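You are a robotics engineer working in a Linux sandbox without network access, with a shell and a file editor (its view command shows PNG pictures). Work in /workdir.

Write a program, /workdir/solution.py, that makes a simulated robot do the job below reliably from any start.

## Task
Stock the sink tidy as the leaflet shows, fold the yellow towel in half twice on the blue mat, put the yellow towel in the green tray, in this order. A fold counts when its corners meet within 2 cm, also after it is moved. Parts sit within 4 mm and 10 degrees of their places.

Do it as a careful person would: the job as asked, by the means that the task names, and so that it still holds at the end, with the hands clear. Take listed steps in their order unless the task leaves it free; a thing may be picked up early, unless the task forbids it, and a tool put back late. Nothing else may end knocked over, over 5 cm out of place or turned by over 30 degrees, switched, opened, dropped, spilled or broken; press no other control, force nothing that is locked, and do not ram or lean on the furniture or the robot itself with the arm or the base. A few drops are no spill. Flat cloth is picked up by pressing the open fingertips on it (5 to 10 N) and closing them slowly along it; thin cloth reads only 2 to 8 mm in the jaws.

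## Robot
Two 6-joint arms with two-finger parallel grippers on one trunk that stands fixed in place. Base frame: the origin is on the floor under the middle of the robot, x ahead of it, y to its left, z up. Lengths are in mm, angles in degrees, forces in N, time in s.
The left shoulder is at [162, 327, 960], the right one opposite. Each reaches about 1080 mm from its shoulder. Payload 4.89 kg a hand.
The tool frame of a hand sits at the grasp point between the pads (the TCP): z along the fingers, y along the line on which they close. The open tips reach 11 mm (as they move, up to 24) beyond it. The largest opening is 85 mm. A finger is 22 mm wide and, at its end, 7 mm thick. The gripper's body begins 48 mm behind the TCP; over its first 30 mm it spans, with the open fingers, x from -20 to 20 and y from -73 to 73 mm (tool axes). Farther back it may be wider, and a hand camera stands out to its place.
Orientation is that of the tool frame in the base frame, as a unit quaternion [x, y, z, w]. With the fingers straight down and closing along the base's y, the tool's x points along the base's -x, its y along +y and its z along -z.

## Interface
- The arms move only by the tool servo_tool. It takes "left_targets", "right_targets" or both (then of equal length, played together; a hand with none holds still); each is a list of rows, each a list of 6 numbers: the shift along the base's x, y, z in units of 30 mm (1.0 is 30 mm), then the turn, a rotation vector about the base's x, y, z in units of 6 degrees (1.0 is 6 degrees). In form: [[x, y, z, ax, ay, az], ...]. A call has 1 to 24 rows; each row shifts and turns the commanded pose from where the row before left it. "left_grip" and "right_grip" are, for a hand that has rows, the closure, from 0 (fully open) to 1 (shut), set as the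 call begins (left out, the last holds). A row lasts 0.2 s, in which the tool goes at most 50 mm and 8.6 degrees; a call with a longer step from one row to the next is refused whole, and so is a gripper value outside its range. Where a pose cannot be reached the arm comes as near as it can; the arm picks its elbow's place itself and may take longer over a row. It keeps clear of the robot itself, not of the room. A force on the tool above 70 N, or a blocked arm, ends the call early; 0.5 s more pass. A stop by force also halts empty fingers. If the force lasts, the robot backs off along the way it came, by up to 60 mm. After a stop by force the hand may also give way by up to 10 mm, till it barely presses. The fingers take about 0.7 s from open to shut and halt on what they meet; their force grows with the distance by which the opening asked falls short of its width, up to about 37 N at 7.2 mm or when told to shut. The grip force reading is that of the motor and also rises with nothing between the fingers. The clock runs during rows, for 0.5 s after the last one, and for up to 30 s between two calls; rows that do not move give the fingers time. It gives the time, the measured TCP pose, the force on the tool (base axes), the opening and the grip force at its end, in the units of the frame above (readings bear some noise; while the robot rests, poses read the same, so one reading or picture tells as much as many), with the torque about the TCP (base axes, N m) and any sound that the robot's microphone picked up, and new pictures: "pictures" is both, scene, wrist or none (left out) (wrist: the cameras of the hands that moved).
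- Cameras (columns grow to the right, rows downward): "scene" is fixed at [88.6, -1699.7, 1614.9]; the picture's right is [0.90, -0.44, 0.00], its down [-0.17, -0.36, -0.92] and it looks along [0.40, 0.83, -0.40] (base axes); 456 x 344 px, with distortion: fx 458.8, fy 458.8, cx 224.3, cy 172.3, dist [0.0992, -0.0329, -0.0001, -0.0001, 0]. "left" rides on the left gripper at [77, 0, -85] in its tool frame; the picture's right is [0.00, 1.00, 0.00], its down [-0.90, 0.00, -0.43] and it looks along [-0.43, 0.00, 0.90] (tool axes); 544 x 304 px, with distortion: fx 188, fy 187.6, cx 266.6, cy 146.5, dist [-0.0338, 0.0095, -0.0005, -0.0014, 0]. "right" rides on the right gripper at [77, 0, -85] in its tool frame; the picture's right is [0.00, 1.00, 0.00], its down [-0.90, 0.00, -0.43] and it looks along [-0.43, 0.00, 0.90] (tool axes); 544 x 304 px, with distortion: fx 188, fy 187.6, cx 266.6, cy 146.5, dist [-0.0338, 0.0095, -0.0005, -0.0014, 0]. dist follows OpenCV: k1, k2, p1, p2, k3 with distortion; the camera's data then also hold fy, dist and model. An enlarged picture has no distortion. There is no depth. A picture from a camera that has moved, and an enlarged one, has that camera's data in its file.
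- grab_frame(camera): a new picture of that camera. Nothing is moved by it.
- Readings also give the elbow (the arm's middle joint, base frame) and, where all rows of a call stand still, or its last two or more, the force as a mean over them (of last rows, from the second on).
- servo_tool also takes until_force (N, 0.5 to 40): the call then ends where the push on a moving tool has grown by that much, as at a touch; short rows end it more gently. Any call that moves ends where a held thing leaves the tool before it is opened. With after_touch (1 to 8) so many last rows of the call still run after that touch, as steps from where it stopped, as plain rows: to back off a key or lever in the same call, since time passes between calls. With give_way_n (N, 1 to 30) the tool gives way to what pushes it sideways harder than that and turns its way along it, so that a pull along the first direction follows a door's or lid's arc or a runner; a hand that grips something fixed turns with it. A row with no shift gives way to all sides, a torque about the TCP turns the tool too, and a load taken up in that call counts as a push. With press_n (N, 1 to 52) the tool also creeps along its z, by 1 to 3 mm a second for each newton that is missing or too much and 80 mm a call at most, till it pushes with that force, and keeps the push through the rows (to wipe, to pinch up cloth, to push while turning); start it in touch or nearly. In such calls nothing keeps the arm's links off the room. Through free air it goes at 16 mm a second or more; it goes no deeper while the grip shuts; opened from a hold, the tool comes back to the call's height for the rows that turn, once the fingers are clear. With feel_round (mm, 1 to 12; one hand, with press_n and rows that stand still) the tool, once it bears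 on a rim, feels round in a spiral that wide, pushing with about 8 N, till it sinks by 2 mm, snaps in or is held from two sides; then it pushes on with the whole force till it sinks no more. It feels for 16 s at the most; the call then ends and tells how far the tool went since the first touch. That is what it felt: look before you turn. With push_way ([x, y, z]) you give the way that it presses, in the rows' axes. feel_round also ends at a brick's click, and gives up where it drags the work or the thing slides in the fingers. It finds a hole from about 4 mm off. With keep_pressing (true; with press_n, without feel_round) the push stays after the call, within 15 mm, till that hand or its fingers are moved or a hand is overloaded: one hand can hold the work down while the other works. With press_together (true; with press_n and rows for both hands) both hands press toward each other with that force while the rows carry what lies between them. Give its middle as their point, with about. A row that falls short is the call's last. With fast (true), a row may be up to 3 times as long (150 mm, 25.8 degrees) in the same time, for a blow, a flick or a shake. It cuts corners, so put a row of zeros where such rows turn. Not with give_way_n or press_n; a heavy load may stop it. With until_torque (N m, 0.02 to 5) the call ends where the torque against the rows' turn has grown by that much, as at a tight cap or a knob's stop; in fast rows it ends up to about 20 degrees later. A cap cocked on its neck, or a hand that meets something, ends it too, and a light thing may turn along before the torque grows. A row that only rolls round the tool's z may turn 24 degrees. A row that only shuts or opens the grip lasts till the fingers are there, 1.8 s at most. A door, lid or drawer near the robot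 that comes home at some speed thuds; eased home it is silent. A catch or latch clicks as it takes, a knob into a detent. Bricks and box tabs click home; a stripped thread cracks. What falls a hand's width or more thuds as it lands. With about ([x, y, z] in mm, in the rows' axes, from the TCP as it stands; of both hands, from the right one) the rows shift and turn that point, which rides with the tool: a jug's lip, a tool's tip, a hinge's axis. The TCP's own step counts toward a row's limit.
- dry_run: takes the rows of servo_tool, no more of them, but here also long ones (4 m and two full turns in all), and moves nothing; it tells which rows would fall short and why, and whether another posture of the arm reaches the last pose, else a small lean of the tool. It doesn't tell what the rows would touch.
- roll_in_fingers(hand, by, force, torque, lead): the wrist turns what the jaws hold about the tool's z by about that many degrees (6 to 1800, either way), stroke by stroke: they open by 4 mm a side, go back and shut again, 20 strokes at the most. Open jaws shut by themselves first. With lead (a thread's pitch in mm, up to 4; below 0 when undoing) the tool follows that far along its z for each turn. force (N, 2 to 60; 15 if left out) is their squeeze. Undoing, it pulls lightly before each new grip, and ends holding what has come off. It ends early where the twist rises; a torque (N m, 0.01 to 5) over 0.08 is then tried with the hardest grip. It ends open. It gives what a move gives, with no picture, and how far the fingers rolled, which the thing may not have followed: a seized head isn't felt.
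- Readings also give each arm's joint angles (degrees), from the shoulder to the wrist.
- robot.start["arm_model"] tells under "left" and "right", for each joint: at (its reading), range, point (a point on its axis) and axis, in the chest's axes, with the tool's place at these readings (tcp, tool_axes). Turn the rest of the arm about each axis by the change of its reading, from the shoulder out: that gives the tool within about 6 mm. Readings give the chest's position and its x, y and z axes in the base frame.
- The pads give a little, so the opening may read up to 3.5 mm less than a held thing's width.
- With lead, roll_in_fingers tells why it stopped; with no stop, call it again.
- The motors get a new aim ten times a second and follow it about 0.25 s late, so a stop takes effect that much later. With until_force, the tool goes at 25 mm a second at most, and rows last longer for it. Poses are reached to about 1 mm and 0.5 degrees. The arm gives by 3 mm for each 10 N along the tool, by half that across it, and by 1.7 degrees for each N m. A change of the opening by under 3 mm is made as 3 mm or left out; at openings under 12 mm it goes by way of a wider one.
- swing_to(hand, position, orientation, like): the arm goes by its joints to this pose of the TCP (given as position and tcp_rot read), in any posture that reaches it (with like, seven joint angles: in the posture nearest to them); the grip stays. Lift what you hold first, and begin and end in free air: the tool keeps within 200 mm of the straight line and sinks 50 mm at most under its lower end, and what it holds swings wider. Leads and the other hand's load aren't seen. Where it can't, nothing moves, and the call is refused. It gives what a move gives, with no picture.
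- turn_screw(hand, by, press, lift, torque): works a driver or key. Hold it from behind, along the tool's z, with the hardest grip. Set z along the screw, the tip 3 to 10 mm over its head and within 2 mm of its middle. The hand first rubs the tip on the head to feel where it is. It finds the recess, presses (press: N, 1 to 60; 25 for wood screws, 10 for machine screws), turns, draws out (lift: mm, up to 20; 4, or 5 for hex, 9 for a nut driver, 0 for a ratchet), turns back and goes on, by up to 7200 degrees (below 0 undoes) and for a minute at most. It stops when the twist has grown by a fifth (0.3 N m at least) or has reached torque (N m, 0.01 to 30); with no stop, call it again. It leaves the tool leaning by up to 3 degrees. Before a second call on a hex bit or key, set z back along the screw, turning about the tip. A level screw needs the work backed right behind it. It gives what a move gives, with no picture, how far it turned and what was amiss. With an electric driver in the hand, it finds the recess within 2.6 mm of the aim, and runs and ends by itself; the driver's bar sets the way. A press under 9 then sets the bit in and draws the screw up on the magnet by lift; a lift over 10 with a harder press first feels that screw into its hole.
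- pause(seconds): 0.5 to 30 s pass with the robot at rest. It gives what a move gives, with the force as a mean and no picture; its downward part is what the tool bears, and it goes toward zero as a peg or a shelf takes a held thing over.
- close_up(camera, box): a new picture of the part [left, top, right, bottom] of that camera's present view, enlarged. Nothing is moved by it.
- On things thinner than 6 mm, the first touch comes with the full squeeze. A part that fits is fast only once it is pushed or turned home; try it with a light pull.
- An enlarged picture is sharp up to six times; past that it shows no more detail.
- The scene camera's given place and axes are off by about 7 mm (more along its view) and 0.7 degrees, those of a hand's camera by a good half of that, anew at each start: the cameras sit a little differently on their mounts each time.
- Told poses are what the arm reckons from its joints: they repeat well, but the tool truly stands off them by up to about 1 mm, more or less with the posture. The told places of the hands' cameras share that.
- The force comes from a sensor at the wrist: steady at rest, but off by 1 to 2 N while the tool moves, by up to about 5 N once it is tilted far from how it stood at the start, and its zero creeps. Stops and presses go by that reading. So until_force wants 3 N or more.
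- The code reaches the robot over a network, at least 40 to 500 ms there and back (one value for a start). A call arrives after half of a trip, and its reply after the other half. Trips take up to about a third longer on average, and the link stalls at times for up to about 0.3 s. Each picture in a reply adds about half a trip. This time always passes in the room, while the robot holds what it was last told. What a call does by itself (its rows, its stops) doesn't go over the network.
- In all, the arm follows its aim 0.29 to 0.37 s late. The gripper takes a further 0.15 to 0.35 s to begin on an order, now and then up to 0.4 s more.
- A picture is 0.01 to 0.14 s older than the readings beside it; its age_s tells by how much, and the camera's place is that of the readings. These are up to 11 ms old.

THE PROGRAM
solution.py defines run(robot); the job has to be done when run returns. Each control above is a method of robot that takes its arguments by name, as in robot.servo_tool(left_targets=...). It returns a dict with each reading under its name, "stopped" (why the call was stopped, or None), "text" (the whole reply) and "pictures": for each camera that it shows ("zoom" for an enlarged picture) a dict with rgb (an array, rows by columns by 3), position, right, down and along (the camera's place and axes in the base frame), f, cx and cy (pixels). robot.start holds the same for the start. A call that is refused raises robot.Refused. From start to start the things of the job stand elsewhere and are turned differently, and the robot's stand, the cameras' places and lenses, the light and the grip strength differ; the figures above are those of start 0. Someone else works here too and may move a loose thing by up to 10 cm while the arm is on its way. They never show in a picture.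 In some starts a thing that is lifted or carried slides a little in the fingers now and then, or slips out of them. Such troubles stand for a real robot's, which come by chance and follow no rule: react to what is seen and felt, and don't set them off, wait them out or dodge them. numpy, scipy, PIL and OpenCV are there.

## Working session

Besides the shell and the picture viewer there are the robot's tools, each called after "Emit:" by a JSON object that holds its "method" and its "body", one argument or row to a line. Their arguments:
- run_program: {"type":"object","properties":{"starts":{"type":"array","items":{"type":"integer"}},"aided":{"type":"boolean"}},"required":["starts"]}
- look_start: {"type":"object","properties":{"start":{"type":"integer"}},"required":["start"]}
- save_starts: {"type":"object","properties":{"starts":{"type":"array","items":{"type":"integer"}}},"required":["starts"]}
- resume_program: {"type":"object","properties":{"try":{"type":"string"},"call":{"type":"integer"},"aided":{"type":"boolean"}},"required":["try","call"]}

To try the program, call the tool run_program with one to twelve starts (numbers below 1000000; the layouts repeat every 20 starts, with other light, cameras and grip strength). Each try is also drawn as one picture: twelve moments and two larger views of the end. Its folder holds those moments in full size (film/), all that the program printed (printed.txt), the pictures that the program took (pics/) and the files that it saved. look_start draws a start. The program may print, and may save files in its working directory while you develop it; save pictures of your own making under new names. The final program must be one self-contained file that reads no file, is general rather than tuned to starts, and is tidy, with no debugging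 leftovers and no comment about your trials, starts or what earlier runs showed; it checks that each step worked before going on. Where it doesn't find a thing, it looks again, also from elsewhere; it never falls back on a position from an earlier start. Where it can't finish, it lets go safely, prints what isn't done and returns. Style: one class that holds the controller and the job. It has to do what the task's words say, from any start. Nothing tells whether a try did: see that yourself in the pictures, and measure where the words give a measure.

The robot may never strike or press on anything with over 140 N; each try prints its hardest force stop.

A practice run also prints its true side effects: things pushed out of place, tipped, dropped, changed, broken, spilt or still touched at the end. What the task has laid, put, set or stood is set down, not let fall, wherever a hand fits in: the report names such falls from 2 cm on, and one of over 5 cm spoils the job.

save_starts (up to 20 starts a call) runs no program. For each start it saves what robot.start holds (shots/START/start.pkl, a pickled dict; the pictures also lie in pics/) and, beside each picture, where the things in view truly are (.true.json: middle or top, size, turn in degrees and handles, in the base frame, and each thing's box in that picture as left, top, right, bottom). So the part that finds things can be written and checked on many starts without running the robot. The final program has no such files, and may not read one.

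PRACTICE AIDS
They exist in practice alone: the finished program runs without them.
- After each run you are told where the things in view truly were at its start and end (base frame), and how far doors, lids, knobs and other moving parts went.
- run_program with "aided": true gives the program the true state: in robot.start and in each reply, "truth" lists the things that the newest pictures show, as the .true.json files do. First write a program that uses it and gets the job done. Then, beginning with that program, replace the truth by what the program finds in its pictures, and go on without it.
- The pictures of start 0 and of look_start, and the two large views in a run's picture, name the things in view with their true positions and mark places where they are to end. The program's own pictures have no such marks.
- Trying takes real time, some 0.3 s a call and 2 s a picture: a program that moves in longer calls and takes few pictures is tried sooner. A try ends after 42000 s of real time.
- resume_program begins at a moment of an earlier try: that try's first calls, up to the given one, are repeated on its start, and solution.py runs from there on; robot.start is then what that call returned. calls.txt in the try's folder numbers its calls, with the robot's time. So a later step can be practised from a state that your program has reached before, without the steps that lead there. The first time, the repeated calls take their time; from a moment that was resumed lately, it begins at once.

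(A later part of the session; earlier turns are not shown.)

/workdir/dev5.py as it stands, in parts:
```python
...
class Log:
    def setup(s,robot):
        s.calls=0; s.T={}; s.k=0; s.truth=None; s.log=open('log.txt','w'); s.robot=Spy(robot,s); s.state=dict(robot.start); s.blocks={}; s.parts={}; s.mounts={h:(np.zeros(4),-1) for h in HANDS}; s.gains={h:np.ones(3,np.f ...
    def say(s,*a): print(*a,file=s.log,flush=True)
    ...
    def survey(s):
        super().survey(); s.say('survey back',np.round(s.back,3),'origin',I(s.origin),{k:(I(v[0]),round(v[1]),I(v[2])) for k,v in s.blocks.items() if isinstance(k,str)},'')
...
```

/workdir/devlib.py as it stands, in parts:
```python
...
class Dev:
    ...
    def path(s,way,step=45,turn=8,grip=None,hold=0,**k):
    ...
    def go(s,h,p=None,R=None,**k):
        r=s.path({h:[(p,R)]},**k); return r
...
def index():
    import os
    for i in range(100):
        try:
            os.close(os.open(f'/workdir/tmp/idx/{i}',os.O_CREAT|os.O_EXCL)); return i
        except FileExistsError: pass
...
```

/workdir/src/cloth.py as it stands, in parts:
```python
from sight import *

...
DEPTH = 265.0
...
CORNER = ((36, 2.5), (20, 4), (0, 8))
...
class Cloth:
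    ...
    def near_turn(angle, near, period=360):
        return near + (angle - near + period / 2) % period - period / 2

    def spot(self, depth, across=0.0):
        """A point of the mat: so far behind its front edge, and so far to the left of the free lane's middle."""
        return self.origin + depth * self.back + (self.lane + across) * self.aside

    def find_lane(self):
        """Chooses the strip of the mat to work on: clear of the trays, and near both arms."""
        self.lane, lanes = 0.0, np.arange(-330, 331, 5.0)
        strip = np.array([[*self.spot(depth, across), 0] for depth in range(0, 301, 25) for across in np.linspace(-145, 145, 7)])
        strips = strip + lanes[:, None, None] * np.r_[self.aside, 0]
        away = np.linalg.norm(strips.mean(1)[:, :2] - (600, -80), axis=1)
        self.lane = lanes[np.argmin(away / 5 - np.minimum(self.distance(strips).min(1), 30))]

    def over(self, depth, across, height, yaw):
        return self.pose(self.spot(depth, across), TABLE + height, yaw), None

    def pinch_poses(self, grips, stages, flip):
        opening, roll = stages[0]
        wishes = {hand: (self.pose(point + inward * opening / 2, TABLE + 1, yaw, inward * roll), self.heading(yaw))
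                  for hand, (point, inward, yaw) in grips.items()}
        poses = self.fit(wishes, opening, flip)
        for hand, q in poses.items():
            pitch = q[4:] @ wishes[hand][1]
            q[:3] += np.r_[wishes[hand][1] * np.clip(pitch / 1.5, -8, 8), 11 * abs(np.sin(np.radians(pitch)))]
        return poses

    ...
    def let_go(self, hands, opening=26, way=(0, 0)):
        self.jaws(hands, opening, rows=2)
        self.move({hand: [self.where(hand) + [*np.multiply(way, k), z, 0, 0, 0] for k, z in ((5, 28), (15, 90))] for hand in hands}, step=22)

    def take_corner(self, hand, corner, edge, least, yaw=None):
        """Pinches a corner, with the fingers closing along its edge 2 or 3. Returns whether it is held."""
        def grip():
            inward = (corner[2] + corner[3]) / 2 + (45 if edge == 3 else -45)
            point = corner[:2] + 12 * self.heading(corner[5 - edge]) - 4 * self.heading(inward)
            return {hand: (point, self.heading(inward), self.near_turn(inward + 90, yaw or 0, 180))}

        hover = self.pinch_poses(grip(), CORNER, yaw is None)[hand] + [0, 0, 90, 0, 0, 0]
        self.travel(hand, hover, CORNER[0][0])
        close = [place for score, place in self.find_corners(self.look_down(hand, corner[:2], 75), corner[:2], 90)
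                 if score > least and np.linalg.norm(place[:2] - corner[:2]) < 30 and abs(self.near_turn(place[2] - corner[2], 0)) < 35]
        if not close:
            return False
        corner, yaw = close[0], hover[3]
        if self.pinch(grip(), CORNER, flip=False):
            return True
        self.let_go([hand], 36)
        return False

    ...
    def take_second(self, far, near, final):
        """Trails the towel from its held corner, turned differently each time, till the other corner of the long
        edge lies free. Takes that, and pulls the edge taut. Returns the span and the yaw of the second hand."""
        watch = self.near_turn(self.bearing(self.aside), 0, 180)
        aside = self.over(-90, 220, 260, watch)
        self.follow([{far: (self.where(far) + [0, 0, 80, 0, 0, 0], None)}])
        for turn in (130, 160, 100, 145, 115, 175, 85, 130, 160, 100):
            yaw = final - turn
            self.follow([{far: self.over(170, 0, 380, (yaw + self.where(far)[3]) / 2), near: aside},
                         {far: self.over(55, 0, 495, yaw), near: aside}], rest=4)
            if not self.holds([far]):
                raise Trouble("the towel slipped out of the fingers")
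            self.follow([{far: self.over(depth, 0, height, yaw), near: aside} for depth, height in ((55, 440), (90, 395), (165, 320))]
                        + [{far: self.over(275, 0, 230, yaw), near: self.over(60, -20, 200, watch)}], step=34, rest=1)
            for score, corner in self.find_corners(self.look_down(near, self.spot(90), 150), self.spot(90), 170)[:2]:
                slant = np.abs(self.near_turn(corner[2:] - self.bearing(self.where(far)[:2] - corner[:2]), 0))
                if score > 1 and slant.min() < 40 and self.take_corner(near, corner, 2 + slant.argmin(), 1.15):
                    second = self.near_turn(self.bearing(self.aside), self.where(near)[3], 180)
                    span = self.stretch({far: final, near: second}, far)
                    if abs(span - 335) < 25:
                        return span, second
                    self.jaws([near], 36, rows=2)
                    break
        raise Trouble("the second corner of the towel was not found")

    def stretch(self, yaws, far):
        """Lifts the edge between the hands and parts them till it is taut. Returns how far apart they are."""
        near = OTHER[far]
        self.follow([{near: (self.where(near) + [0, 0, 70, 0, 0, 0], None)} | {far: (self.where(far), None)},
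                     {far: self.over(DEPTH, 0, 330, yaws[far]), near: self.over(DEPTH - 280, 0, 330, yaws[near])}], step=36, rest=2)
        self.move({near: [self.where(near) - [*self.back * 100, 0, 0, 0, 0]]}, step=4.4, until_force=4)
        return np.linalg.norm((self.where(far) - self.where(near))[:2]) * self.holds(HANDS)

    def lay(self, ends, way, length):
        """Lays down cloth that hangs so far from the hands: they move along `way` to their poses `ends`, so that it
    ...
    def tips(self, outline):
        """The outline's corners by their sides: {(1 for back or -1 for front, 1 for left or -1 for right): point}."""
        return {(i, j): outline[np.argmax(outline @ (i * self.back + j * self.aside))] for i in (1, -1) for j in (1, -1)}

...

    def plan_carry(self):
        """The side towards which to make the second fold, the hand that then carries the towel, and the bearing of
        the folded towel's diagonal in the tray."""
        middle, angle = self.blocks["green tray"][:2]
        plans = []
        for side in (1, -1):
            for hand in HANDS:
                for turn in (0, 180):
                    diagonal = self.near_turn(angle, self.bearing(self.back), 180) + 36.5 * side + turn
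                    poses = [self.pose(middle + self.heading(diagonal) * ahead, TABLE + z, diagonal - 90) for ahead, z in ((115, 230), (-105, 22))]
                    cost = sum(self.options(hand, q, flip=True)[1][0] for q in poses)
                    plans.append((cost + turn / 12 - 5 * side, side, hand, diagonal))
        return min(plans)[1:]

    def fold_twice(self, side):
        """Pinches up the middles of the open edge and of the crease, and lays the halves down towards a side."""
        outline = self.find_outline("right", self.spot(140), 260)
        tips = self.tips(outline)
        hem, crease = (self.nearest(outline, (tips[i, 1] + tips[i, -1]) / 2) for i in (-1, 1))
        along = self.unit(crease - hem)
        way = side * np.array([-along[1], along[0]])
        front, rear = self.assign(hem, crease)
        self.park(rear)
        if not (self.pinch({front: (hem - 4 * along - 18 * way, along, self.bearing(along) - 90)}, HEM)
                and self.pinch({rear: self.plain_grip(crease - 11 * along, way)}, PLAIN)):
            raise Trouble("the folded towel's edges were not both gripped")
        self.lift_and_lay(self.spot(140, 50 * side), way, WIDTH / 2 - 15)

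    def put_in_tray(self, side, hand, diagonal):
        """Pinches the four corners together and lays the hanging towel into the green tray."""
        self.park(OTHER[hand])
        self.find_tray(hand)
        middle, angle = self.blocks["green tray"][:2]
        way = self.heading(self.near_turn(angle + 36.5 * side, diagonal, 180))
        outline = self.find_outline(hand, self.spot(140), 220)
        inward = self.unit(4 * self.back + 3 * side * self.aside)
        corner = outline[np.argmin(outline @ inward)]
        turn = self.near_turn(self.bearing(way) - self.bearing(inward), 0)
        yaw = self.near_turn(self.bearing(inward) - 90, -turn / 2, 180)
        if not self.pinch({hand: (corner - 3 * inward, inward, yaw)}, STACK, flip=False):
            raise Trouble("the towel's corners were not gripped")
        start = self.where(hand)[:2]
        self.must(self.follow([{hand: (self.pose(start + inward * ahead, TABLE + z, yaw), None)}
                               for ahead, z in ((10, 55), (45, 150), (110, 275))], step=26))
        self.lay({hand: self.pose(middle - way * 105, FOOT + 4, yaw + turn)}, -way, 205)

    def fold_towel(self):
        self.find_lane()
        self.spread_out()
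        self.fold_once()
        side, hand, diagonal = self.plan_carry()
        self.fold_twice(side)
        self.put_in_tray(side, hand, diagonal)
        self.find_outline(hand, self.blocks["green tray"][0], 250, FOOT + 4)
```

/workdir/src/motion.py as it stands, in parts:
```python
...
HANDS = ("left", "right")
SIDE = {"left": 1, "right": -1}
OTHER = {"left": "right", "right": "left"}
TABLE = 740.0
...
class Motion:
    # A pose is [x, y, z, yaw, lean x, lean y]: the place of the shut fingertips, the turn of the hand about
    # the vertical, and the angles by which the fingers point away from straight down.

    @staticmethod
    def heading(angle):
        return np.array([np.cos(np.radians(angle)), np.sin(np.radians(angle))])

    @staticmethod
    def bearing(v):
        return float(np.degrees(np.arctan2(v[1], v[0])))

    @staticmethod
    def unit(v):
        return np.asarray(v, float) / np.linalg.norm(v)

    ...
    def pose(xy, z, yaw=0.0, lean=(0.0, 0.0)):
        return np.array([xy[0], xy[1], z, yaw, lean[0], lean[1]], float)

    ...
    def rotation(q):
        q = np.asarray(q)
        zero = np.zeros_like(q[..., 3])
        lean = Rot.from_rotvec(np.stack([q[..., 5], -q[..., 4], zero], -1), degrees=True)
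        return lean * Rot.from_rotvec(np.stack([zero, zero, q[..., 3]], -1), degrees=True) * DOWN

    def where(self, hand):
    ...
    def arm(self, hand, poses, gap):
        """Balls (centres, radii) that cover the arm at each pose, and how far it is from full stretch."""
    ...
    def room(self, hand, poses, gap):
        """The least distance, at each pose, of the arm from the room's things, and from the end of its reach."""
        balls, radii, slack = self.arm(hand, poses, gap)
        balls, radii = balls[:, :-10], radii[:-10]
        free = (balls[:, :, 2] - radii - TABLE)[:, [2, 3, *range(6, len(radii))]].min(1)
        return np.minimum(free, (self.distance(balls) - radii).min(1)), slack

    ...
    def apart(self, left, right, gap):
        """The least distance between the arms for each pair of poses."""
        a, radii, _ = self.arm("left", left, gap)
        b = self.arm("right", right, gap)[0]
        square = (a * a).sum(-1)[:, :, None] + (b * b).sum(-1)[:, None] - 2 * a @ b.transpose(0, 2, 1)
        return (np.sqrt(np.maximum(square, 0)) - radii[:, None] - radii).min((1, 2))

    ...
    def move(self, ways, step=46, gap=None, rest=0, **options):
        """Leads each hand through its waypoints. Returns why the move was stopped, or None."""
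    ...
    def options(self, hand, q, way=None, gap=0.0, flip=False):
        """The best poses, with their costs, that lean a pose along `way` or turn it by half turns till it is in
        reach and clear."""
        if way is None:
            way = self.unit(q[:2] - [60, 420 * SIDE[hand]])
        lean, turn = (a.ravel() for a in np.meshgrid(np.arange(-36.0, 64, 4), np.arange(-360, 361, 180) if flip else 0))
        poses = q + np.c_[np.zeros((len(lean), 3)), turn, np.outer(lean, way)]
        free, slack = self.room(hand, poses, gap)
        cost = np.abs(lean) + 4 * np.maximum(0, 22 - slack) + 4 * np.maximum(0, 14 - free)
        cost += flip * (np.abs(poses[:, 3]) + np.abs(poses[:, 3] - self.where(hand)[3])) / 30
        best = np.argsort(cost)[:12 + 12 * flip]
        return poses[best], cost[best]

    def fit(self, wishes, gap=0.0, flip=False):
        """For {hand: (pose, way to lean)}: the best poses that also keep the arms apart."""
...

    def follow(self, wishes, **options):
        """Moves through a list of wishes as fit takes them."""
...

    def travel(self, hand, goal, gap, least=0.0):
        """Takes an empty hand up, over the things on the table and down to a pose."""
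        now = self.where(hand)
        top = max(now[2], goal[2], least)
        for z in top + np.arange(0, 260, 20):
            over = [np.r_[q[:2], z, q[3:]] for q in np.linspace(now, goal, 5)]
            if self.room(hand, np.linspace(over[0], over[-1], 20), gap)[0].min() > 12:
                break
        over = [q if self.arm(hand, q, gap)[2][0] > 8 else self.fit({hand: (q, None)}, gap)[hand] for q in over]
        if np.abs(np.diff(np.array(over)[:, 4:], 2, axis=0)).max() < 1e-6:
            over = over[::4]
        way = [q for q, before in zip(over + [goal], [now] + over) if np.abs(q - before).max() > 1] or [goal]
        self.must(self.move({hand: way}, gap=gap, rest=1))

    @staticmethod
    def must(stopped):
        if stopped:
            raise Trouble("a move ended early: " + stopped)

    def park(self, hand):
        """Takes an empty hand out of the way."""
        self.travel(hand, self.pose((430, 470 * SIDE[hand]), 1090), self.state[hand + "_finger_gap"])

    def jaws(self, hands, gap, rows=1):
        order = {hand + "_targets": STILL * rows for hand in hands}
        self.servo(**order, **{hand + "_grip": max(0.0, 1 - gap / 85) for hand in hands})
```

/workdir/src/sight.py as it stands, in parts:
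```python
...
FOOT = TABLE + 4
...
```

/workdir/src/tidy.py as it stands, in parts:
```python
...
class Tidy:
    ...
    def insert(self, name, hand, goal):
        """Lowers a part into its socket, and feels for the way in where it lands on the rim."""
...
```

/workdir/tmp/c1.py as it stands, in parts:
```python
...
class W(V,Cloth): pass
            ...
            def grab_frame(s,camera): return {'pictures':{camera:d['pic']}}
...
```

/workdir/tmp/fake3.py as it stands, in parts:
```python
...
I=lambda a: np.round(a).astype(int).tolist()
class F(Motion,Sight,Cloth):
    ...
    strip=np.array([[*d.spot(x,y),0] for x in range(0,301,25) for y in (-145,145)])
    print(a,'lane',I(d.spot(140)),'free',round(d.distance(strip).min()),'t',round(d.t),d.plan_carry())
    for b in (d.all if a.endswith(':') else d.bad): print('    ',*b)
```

```bash
cd /workdir && python - <<'E'
s=open('src/motion.py').read()
i=s.index('    def travel('); j=s.index('    @staticmethod\n    def must')
s=s[:i]+'''    def travel(self, hand, goal, gap, least=0.0):
        """Takes an empty hand to a pose: over the things on the table, clear of the other arm and no lower than `least`."""
        now, other = self.where(hand), self.where(OTHER[hand])
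        home = self.unit([60, 420 * SIDE[hand]] - (now + goal)[:2] / 2)
        bow = np.outer([0, 0.8, 1, 0.8, 0], [*home, 0, 0, 0, 0])
        plans = []
        for rise, wide in sorted(np.ndindex(10, 3), key=sum):
            z = max(least, min(now[2], goal[2])) + 35 * rise
            for ends in ([max(z, now[2]), max(z, goal[2])], [z, z]):
                over = np.linspace(np.r_[now[:2], ends[0], now[3:]], np.r_[goal[:2], ends[1], goal[3:]], 5) + 90 * wide * bow
                over = [q if slack > 8 else self.options(hand, q, None, gap)[0][0] for q, slack in zip(over, self.arm(hand, over, gap)[2])]
                way = np.array([now, *over, goal])
                poses = np.linspace(way[:-1], way[1:], 4, axis=1).reshape(-1, 6)
                free, slack = self.room(hand, poses[4:-4], gap)
                pair = (poses, other[None]) if hand == "left" else (other[None], poses)
                fault = max(0, 12 - free.min()) + max(0, 10 - self.apart(*pair, gap)[1:-1].min()) + max(0, 2 - slack.min())
                plans.append((40 * fault + np.linalg.norm(np.diff(way[:, :3], axis=0), axis=1).sum(), way))
            if min(cost for cost, _ in plans) < np.abs(goal - now)[:3].sum() + 70 * (rise + wide):
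                break
        way = min(plans, key=lambda plan: plan[0])[1]
        bends = np.abs(np.diff(way, 2, axis=0)).max(1) > 1e-6
        way = [q for q, before, bend in zip(way[1:], way, [*bends, True]) if bend and np.abs(q - before).max() > 1]
        self.must(self.move({hand: way or [goal]}, gap=gap, rest=1))

'''+s[j:]
open('src/motion.py','w').write(s)
s=open('src/cloth.py').read()
s=s.replace('''        hover = self.pinch_poses(grip(), CORNER, yaw is None)[hand] + [0, 0, 90, 0, 0, 0]
        self.travel(hand, hover, CORNER[0][0])
''','''        hover = self.pinch_poses(grip(), CORNER, yaw is None)[hand] + [0, 0, 90, 0, 0, 0]
        self.travel(hand, self.fit({hand: (hover, None)}, 36)[hand], 36)
''')
s=s.replace('''    def over(self, depth, across, height, yaw):
        return self.pose(self.spot(depth, across), TABLE + height, yaw), None
''','''    def over(self, depth, across, height, yaw, lean=(0.0, 0.0)):
        return self.pose(self.spot(depth, across), TABLE + height, yaw, lean), None
''')
s=s.replace('''        aside = self.over(-90, 220, 260, watch)
''','''        aside = self.over(-90, 220, 260, watch)
        away = -20 * SIDE[far] * np.array([0.0, 1.0]) * abs(self.back[0])
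''')
s=s.replace("self.over(275, 0, 230, yaw), near","self.over(275, 0, 230, yaw, away), near")
s=s.replace('''        self.follow([{near: (self.where(near) + [0, 0, 70, 0, 0, 0], None)} | {far: (self.where(far), None)},
''','''        self.follow([{far: (self.where(far), None), near: (self.where(near) + [0, 0, 50, 0, 0, 0], None)},
                     {far: (self.where(far), None), near: self.over(DEPTH - 260, 0, 200, yaws[near])},
''')
s=s.replace('''        self.lay({hand: self.pose(middle - way * 105''','''        del self.blocks["green tray"]
        self.lay({hand: self.pose(middle - way * 105''')
s=s.replace('''-way, 205)
''','''-way, 205)
        self.blocks["green tray"] = (middle, angle, (272, 207), TABLE + 28)
''')
open('src/cloth.py','w').write(s)
s=open('tmp/fake3.py').read()
s=s.replace("    print(a,'lane'","    if d.bad or len(sys.argv)<4: print(a,'lane'").replace("for b in (d.all if a.endswith(':') else d.bad): print('    ',*b)","for b in d.bad: print('    ',*b)")
open('tmp/fake3.py','w').write(s)
E
time python tmp/fake3.py 0 3 5 6 9 15 16 18 15:1 15:2 15:3 5:1 5:2 3:1 3:2| cut -c1-190
```

```text
0 lane [760, -125] free 32 t 196 (1, 'right', 58.5)
     fold_once/pinch/travel {'l': [718, 8, 791, -90, 0, 0]} [('l', [40, 140])] -21
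     fold_once/pinch/travel {'r': [718, -258, 791, -90, 0, 0]} [('r', [106, 88])] -8
3 lane [665, -90] free 33 t 183 (-1, 'right', 79.5)
     find_outline/park/travel {'l': [430, 470, 1090, 0, 0, 0]} [('l', [-4, 60])] 223
     fold_once/pinch/travel {'l': [532, -132, 791, 0, 0, 0]} [('l', [16, 173])] -25
     fold_once/pinch/travel {'r': [798, -132, 791, 0, 0, 0]} [('r', [106, 58])] -8
     fold_twice/pinch/travel {'l': [665, -6, 791, -90, 0, 0]} [('l', [1, 159])] 105
     put_in_tray/park/travel {'l': [430, 470, 1090, 0, 0, 0]} [('l', [1, 101])] 100
     put_in_tray/lay/follow {'r': [1042, 132, 1008, -10, 52, 29]} [('r', [129, -24])] 374
     put_in_tray/lay/follow {'r': [1002, -85, 760, -10, 23, 8]} [('r', [61, -24])] 396
5 lane [760, -209] free 31 t 199 (1, 'right', 12.5)
     fold_once/pinch/travel {'l': [718, -76, 791, -90, 0, 0]} [('l', [45, 38])] -14
     fold_once/pinch/travel {'r': [718, -342, 791, -90, 0, 0]} [('r', [49, 116])] -8
     lift_and_lay/lay/let_go {'l': [851, -76, 842, -90, 3, -2], 'r': [851, -342, 842, -90, 0, 0]} [('l', [29, -1]), ('r', [61, 118])] 129
     find_outline/park/travel {'l': [430, 470, 1090, 0, 0, 0]} [('l', [57, -1])] 129
     fold_twice/pinch/travel {'r': [844, -209, 791, 0, 0, 0]} [('r', [106, 98])] 1
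6 lane [670, -90] free 33 t 183 (1, 'right', 123.5)
     find_outline/park/travel {'l': [430, 470, 1090, 0, 0, 0]} [('l', [-4, 55])] 223
     fold_once/pinch/travel {'l': [537, -132, 791, 0, 0, 0]} [('l', [16, 169])] -25
     fold_once/pinch/travel {'r': [803, -132, 791, 0, 0, 0]} [('r', [56, 54])] -8
     fold_twice/pinch/travel {'l': [670, -6, 791, 90, 0, 0]} [('l', [1, 155])] 50
9 lane [760, -80] free 52 t 196 (1, 'right', 38.5)
     fold_once/pinch/travel {'l': [718, 53, 791, -90, 0, 0]} [('l', [55, 163])] -21
     fold_once/pinch/travel {'r': [718, -213, 791, -90, 0, 0]} [('r', [106, 70])] -8
15 lane [760, -4] free 7 t 195 (1, 'right', 12.5)
     fold_once/pinch/travel {'l': [718, 129, 791, -90, 0, 0]} [('l', [42, 197])] -21
     fold_once/pinch/travel {'r': [718, -137, 791, -90, 0, 0]} [('r', [60, 35])] -8
16 lane [760, -229] free 34 t 199 (1, 'right', 39.5)
     fold_once/pinch/travel {'l': [718, -96, 791, -90, 0, 0]} [('l', [53, 28])] -14
     fold_once/pinch/travel {'r': [718, -362, 791, -90, 0, 0]} [('r', [68, 121])] -8
18 lane [660, -90] free 31 t 183 (1, 'right', 113.5)
     find_outline/park/travel {'l': [430, 470, 1090, 0, 0, 0]} [('l', [-4, 64])] 223
     fold_once/pinch/travel {'l': [527, -132, 791, 0, 0, 0]} [('l', [16, 176])] -25
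     fold_once/pinch/travel {'r': [793, -132, 791, 0, 0, 0]} [('r', [97, 62])] -8
     fold_twice/pinch/travel {'l': [660, -6, 791, 90, 0, 0]} [('l', [1, 163])] 50
15:1 lane [760, -4] free 7 t 195 (1, 'right', 12.5)
     take_corner/pinch/travel {'l': [764, -74, 792, -91, 3, 4]} [('l', [79, 56])] 3
     fold_once/pinch/travel {'l': [718, 129, 791, -90, 0, 0]} [('l', [42, 197])] -21
     fold_once/pinch/travel {'r': [718, -137, 791, -90, 0, 0]} [('r', [60, 35])] -8
15:2 lane [760, -4] free 7 t 195 (1, 'right', 12.5)
     fold_once/pinch/travel {'l': [718, 129, 791, -90, 0, 0]} [('l', [42, 197])] -21
     fold_once/pinch/travel {'r': [718, -137, 791, -90, 0, 0]} [('r', [60, 35])] -8
15:3 lane [760, -4] free 7 t 195 (1, 'right', 12.5)
     fold_once/pinch/travel {'l': [718, 129, 791, -90, 0, 0]} [('l', [42, 197])] -21
     fold_once/pinch/travel {'r': [718, -137, 791, -90, 0, 0]} [('r', [60, 35])] -8
5:1 lane [760, -209] free 31 t 199 (1, 'right', 12.5)
     fold_once/pinch/travel {'l': [718, -76, 791, -90, 0, 0]} [('l', [45, 38])] -14
     fold_once/pinch/travel {'r': [718, -342, 791, -90, 0, 0]} [('r', [49, 116])] -8
     lift_and_lay/lay/let_go {'l': [851, -76, 842, -90, 3, -2], 'r': [851, -342, 842, -90, 0, 0]} [('l', [29, -1]), ('r', [61, 118])] 129
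     find_outline/park/travel {'l': [430, 470, 1090, 0, 0, 0]} [('l', [57, -1])] 129
     fold_twice/pinch/travel {'r': [844, -209, 791, 0, 0, 0]} [('r', [106, 98])] 1
5:2 lane [760, -209] free 31 t 199 (1, 'right', 12.5)
     fold_once/pinch/travel {'l': [718, -76, 791, -90, 0, 0]} [('l', [45, 38])] -14
     fold_once/pinch/travel {'r': [718, -342, 791, -90, 0, 0]} [('r', [49, 116])] -8
     lift_and_lay/lay/let_go {'l': [851, -76, 842, -90, 3, -2], 'r': [851, -342, 842, -90, 0, 0]} [('l', [29, -1]), ('r', [61, 118])] 129
     find_outline/park/travel {'l': [430, 470, 1090, 0, 0, 0]} [('l', [57, -1])] 129
     fold_twice/pinch/travel {'r': [844, -209, 791, 0, 0, 0]} [('r', [106, 98])] 1
3:1 lane [665, -90] free 33 t 184 (-1, 'right', 79.5)
     find_outline/park/travel {'l': [430, 470, 1090, 0, 0, 0]} [('l', [-4, 60])] 223
     fold_once/pinch/travel {'l': [532, -132, 791, 0, 0, 0]} [('l', [16, 173])] -25
     fold_once/pinch/travel {'r': [798, -132, 791, 0, 0, 0]} [('r', [106, 58])] -8
     fold_twice/pinch/travel {'l': [665, -6, 791, -90, 0, 0]} [('l', [1, 159])] 105
     put_in_tray/park/travel {'l': [430, 470, 1090, 0, 0, 0]} [('l', [1, 101])] 100
     put_in_tray/lay/follow {'r': [1042, 132, 1008, -10, 52, 29]} [('r', [129, -24])] 374
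     put_in_tray/lay/follow {'r': [1002, -85, 760, -10, 23, 8]} [('r', [61, -24])] 396
3:2 lane [665, -90] free 33 t 183 (-1, 'right', 79.5)
     find_outline/park/travel {'l': [430, 470, 1090, 0, 0, 0]} [('l', [-4, 60])] 223
     fold_once/pinch/travel {'l': [532, -132, 791, 0, 0, 0]} [('l', [16, 173])] -25
     fold_once/pinch/travel {'r': [798, -132, 791, 0, 0, 0]} [('r', [106, 58])] -8
     fold_twice/pinch/travel {'l': [665, -6, 791, -90, 0, 0]} [('l', [1, 159])] 105
     put_in_tray/park/travel {'l': [430, 470, 1090, 0, 0, 0]} [('l', [1, 101])] 100
     put_in_tray/lay/follow {'r': [1042, 132, 1008, -10, 52, 29]} [('r', [129, -24])] 374
     put_in_tray/lay/follow {'r': [1002, -85, 760, -10, 23, 8]} [('r', [61, -24])] 396
real	0m15.053s
user	0m14.940s
sys	0m0.199s
```

```bash
cd /workdir && python - <<'E'
s=open('src/cloth.py').read()
s=s.replace('''        for hand, q in poses.items():
            self.travel(hand, q + [0, 0, 50, 0, 0, 0], opening, TABLE + 80)
''','''        for hand in sorted(poses, key=lambda hand: np.linalg.norm((self.where(hand) - poses[hand])[:2])):
            self.travel(hand, poses[hand] + [0, 0, 50, 0, 0, 0], opening, TABLE + 80)
''')
s=s.replace('''        self.move({hand: [self.where(hand) + [*np.multiply(way, k), z, 0, 0, 0] for k, z in ((5, 28), (15, 90))] for hand in hands}, step=22)
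''','''        now = {hand: self.where(hand) for hand in hands}
        self.move({hand: [q + [*np.multiply(way, 5), 28, 0, 0, 0], self.options(hand, q + [*np.multiply(way, 15), 90, 0, 0, 0])[0][0]]
                   for hand, q in now.items()}, step=22)
''')
open('src/cloth.py','w').write(s)
E
cat > tmp/t13.py <<'E'
from fake3 import *
for n in (3,18):
  s=F(n); s.find_lane(); middle,angle=s.blocks['green tray'][:2]
  for side in (1,-1):
    for hand in HANDS:
      for turn in (0,180):
        d=s.near_turn(angle,s.bearing(s.back),180)+36.5*side+turn
        P=[s.pose(middle+s.heading(d)*a,TABLE+z,d-90) for a,z in ((115,230),(-105,22))]
        o=[s.options(hand,q,flip=True) for q in P]
        print(n,side,hand,turn,[(round(c[0]),I(p[0]),I([x[0] for x in s.room(hand,p[:1],0)])) for p,c in o])
E
cd tmp && python t13.py
```

```text
3 1 left 0 [(20, [919, 71, 970, 62, 15, -6], [140, 33]), (722, [1114, -30, 762, 62, 48, -20], [-75, -55])]
3 1 left 180 [(564, [1123, -35, 970, 62, 44, -19], [-20, -72]), (121, [928, 66, 762, 62, 7, -3], [-13, 24])]
3 1 right 0 [(32, [919, 71, 970, 62, 24, 14], [177, 26]), (367, [1114, -30, 762, 62, 49, 18], [-9, -33])]
3 1 right 180 [(251, [1123, -35, 970, 62, 56, 20], [185, -25]), (91, [928, 66, 762, 62, 21, 12], [-2, 32])]
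3 -1 left 0 [(37, [1042, 131, 970, -10, 35, -10], [73, 24]), (286, [1002, -85, 762, -10, 46, -25], [-44, 22])]
3 -1 left 180 [(55, [1000, -95, 970, -10, 46, -25], [41, 21]), (429, [1040, 121, 762, -10, 31, -9], [-85, 28])]
3 -1 right 0 [(229, [1042, 131, 970, -10, 52, 29], [122, -20]), (87, [1002, -85, 762, -10, 23, 8], [-2, 27])]
3 -1 right 180 [(32, [1000, -95, 970, -10, 26, 9], [206, 21]), (347, [1040, 121, 762, -10, 46, 25], [-9, -29])]
18 1 left 0 [(26, [979, 106, 970, 24, 23, -8], [117, 27]), (567, [1067, -95, 762, 24, 43, -22], [-49, -45])]
18 1 left 180 [(486, [1071, -104, 970, 24, 43, -22], [-18, -55]), (285, [983, 97, 762, 24, 15, -5], [-49, 18])]
18 1 right 0 [(50, [979, 106, 970, 24, 42, 24], [143, 25]), (120, [1067, -95, 762, 24, 42, 14], [-5, 23])]
18 1 right 180 [(50, [1071, -104, 970, 24, 46, 14], [200, 25]), (120, [983, 97, 762, 24, 38, 22], [-5, 23])]
18 -1 left 0 [(354, [1112, 76, 970, -50, 46, -15], [-16, -23]), (96, [945, -67, 762, -50, 25, -14], [-2, 30])]
18 -1 left 180 [(35, [938, -74, 970, -50, 28, -16], [98, 25]), (686, [1105, 69, 762, -50, 53, -18], [-112, -9])]
18 -1 right 0 [(382, [1112, 76, 970, -50, 54, 26], [149, -58]), (73, [945, -67, 762, -50, 11, 4], [0, 26])]
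18 -1 right 180 [(23, [938, -74, 970, -50, 19, 7], [206, 36]), (489, [1105, 69, 762, -50, 51, 24], [-11, -60])]
```

```bash
cd /workdir && python - <<'E'
s=open('src/motion.py').read()
s=s.replace('''        if way is None:
            way = self.unit(q[:2] - [60, 420 * SIDE[hand]])
        lean, turn''','''        outward = self.unit(q[:2] - [60, 420 * SIDE[hand]])
        way = outward if way is None else way
        lean, turn''')
s=s.replace('''        best = np.argsort(cost)[:12 + 12 * flip]
''','''        poses[:, :2] -= np.outer(np.clip(6 - slack, 0, 40), outward)
        best = np.argsort(cost)[:12 + 12 * flip]
''')
open('src/motion.py','w').write(s)
s=open('src/cloth.py').read()
i=s.index('    def plan_carry'); j=s.index('    def fold_twice')
s=s[:i]+'''    def plan_carry(self, sides, hands):
        """The side towards which to make the second fold, the hand that then carries the towel, the bearing of the
        folded towel's diagonal in the tray, and where the hand lets go."""
        middle, angle = self.blocks["green tray"][:2]
        plans = []
        for side, hand, turn, skew, shift in itertools.product(sides, hands, (0, 180), (0, -8, 8), (0, -12, 12)):
            diagonal = self.near_turn(angle, self.bearing(self.back), 180) + 36.5 * side + turn + skew
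            poses = [self.pose(middle + self.heading(diagonal) * (ahead + shift), TABLE + z, self.near_turn(diagonal - 90, 0, 180))
                     for ahead, z in ((115, 230), (-105, 45))]
            cost = sum(self.options(hand, q)[1][0] for q in poses) + turn / 12 - 5 * side + 2 * abs(skew) + abs(shift)
            plans.append((cost, side, hand, diagonal, tuple(poses[1][:2])))
        return min(plans)[1:]

'''+s[j:]
s=s.replace("from sight import *","import itertools\nfrom sight import *")
s=s.replace('''    def put_in_tray(self, side, hand, diagonal):''','''    def put_in_tray(self, side, hand):''')
s=s.replace('''        middle, angle = self.blocks["green tray"][:2]
        way = self.heading(self.near_turn(angle + 36.5 * side, diagonal, 180))
''','''        diagonal, end = self.plan_carry([side], [hand])[2:]
''')
s=s.replace("self.bearing(way) - self.bearing(inward), 0)","diagonal - self.bearing(inward), 0)")
s=s.replace('''        del self.blocks["green tray"]
        self.lay({hand: self.pose(middle - way * 105, FOOT + 4, yaw + turn)}, -way, 205)
        self.blocks["green tray"] = (middle, angle, (272, 207), TABLE + 28)
''','''        self.blocks["green tray"] = (*self.blocks["green tray"][:3], FOOT)
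        self.lay({hand: self.pose(end, FOOT + 4, yaw + turn)}, -self.heading(diagonal), 205)
''')
s=s.replace('''        side, hand, diagonal = self.plan_carry()
        self.fold_twice(side)
        self.put_in_tray(side, hand, diagonal)''','''        side, hand = self.plan_carry((1, -1), HANDS)[:2]
        self.fold_twice(side)
        self.put_in_tray(side, hand)''')
open('src/cloth.py','w').write(s)
s=open('tmp/fake3.py').read()
s=s.replace("d.plan_carry())","d.plan_carry((1,-1),HANDS)[:3])")
open('tmp/fake3.py','w').write(s)
E
cat > dev6.py <<'E'
"""cloth logging harness: uses truth only for printing"""
from dev5 import *
from cloth import *
from devlib import index
class CLog(Log):
    C=None
    def wf(s,p):
        p=np.atleast_2d(p); d=p[:,:2]-s.spot(0); return np.c_[d@s.back,d@s.aside,p[:,2:3]-741]
    def corners(s):
        t=[t for t in s.truth or [] if t['name']=='yellow towel']
        if t: s.C=np.array(t[0]['own_corners']); s.op=t[0]['lies_open']; return s.C
    def peek(s,tag):
        r=s.robot.grab_frame(camera='scene'); s.k+=1; cv2.imwrite(f'{s.k:03d}_{tag}.png',r['pictures']['scene']['rgb'][:,:,::-1]); c=s.corners()
        if c is not None: s.say('PEEK',tag,I(s.wf(c)),s.op)
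        return c
    def intool(s,h,c):
        q=s.where(h); return I(s.rotation(q).inv().apply(c-q[:3]))
    def find_corners(s,p,m,half):
        r=super().find_corners(p,m,half); c=s.corners(); o=[]
        for sc,pl in r[:3]:
            if c is None: o.append((round(float(sc),2),)); continue
            d=np.linalg.norm(c[:,:2]-pl[:2],axis=1); i=d.argmin(); o.append((round(float(sc),2),f'c{i}',round(d[i]),int(c[i,2]-741),I(pl[2:]-s.bearing(s.back))))
        s.say('CORN',sys._getframe(1).f_code.co_name,o,'c2',c is not None and I(s.wf(c[2])[0])); return r
    def servo(s,**o):
        r=super().servo(**o)
        if 'press_n' in o: s.say('   press',r['t'],[(round(float(s.where(h)[2]-TABLE),1),r[h+'_finger_gap'],r[h+'_grasp_force'],r[h+'_ft_force'][2]) for h in HANDS if h+'_targets' in o])
        return r
    def pinch(s,grips,stages,flip=True):
        r=super().pinch(grips,stages,flip); s.say('PINCH',stages[0],{h[0]:(I(s.wf(s.where(h))[0]),I(s.where(h)[3:]),s.state[h+'_finger_gap']) for h in grips},'t',s.state['t'],'call',s.calls); return r
    def stretch(s,yaws,far):
        r=super().stretch(yaws,far); c=s.peek('taut')
        s.say('TAUT',round(r),c is not None and [(int(i),s.intool(h,c[i])) for h in (far,OTHER[far]) for i in [np.linalg.norm(c-s.where(h)[:3],axis=1).argmin()]]); return r
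    def let_go(s,hands,opening=26,way=(0,0)):
        if sys._getframe(1).f_code.co_name=='lay': s.peek('laid')
        super().let_go(hands,opening,way)
    def find_outline(s,hand,middle,height,z=TABLE+2):
        o=super().find_outline(hand,middle,height,z); c=s.corners(); T=s.tips(o); who=sys._getframe(1).f_code.co_name
        if c is not None: s.say('SHEET',who,I(s.wf(c)),s.op,'spread',round(max(np.linalg.norm(a-b) for a in c for b in c)),'tips',I(s.wf(np.array([[*v,741] for v in T.values()]))[:,:2]),'t',s.state['t'],'call',s.calls)
        return o
    def find_tray(s,hand):
        b=s.blocks['green tray']; super().find_tray(hand); a=s.blocks['green tray']; t=s.T.get('linen tray')
        s.say('TRAY',[(I(x[0]-t['top'][:2]),round((x[1]-t['yaw'])%180-90,1),I(x[2])) for x in (b,a)] if t else (b,a))
    def find_lane(s):
        super().find_lane(); s.say('LANE',I(s.spot(140)))
E
cat > solution.py <<'E'
import sys; sys.path.insert(0,'/workdir')
from dev6 import *
class Job(CLog,Motion,Sight,Tidy,Cloth): pass
def run(robot):
    j=Job(); j.setup(robot)
    try:
        j.survey(); b=j.blocks['brown tray']; j.blocks['things']=(b[0],b[1],(300,170),875); j.fold_towel()
    except Exception: j.say(traceback.format_exc()); print(traceback.format_exc()[-200:])
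E
python tmp/fake3.py 0 3 5 6 9 15 16 18 7 12 3:1 | cut -c1-190
```

```text
3 lane [665, -90] free 33 t 182 (-1, 'right', 87.5)
     find_outline/park/travel {'l': [430, 470, 1090, 0, 0, 0]} [('l', [-4, 60])] 223
     fold_twice/pinch/travel {'l': [665, -6, 791, -90, 0, 0]} [('l', [1, 159])] 105
     put_in_tray/park/travel {'l': [430, 470, 1090, 0, 0, 0]} [('l', [1, 101])] 100
5 lane [760, -209] free 31 t 196 (1, 'right', 12.5)
     fold_twice/pinch/travel {'r': [844, -209, 791, 0, 0, 0]} [('r', [106, 98])] 1
6 lane [670, -90] free 33 t 182 (1, 'right', 123.5)
     find_outline/park/travel {'l': [430, 470, 1090, 0, 0, 0]} [('l', [-4, 55])] 223
     fold_twice/pinch/travel {'l': [670, -6, 791, 90, 0, 0]} [('l', [1, 155])] 50
18 lane [660, -90] free 31 t 183 (1, 'right', 113.5)
     find_outline/park/travel {'l': [430, 470, 1090, 0, 0, 0]} [('l', [-4, 64])] 223
     fold_twice/pinch/travel {'l': [660, -6, 791, 90, 0, 0]} [('l', [1, 163])] 50
3:1 lane [665, -90] free 33 t 183 (-1, 'right', 87.5)
     find_outline/park/travel {'l': [430, 470, 1090, 0, 0, 0]} [('l', [-4, 60])] 223
     fold_twice/pinch/travel {'l': [665, -6, 791, -90, 0, 0]} [('l', [1, 159])] 105
     put_in_tray/park/travel {'l': [430, 470, 1090, 0, 0, 0]} [('l', [1, 101])] 100
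```

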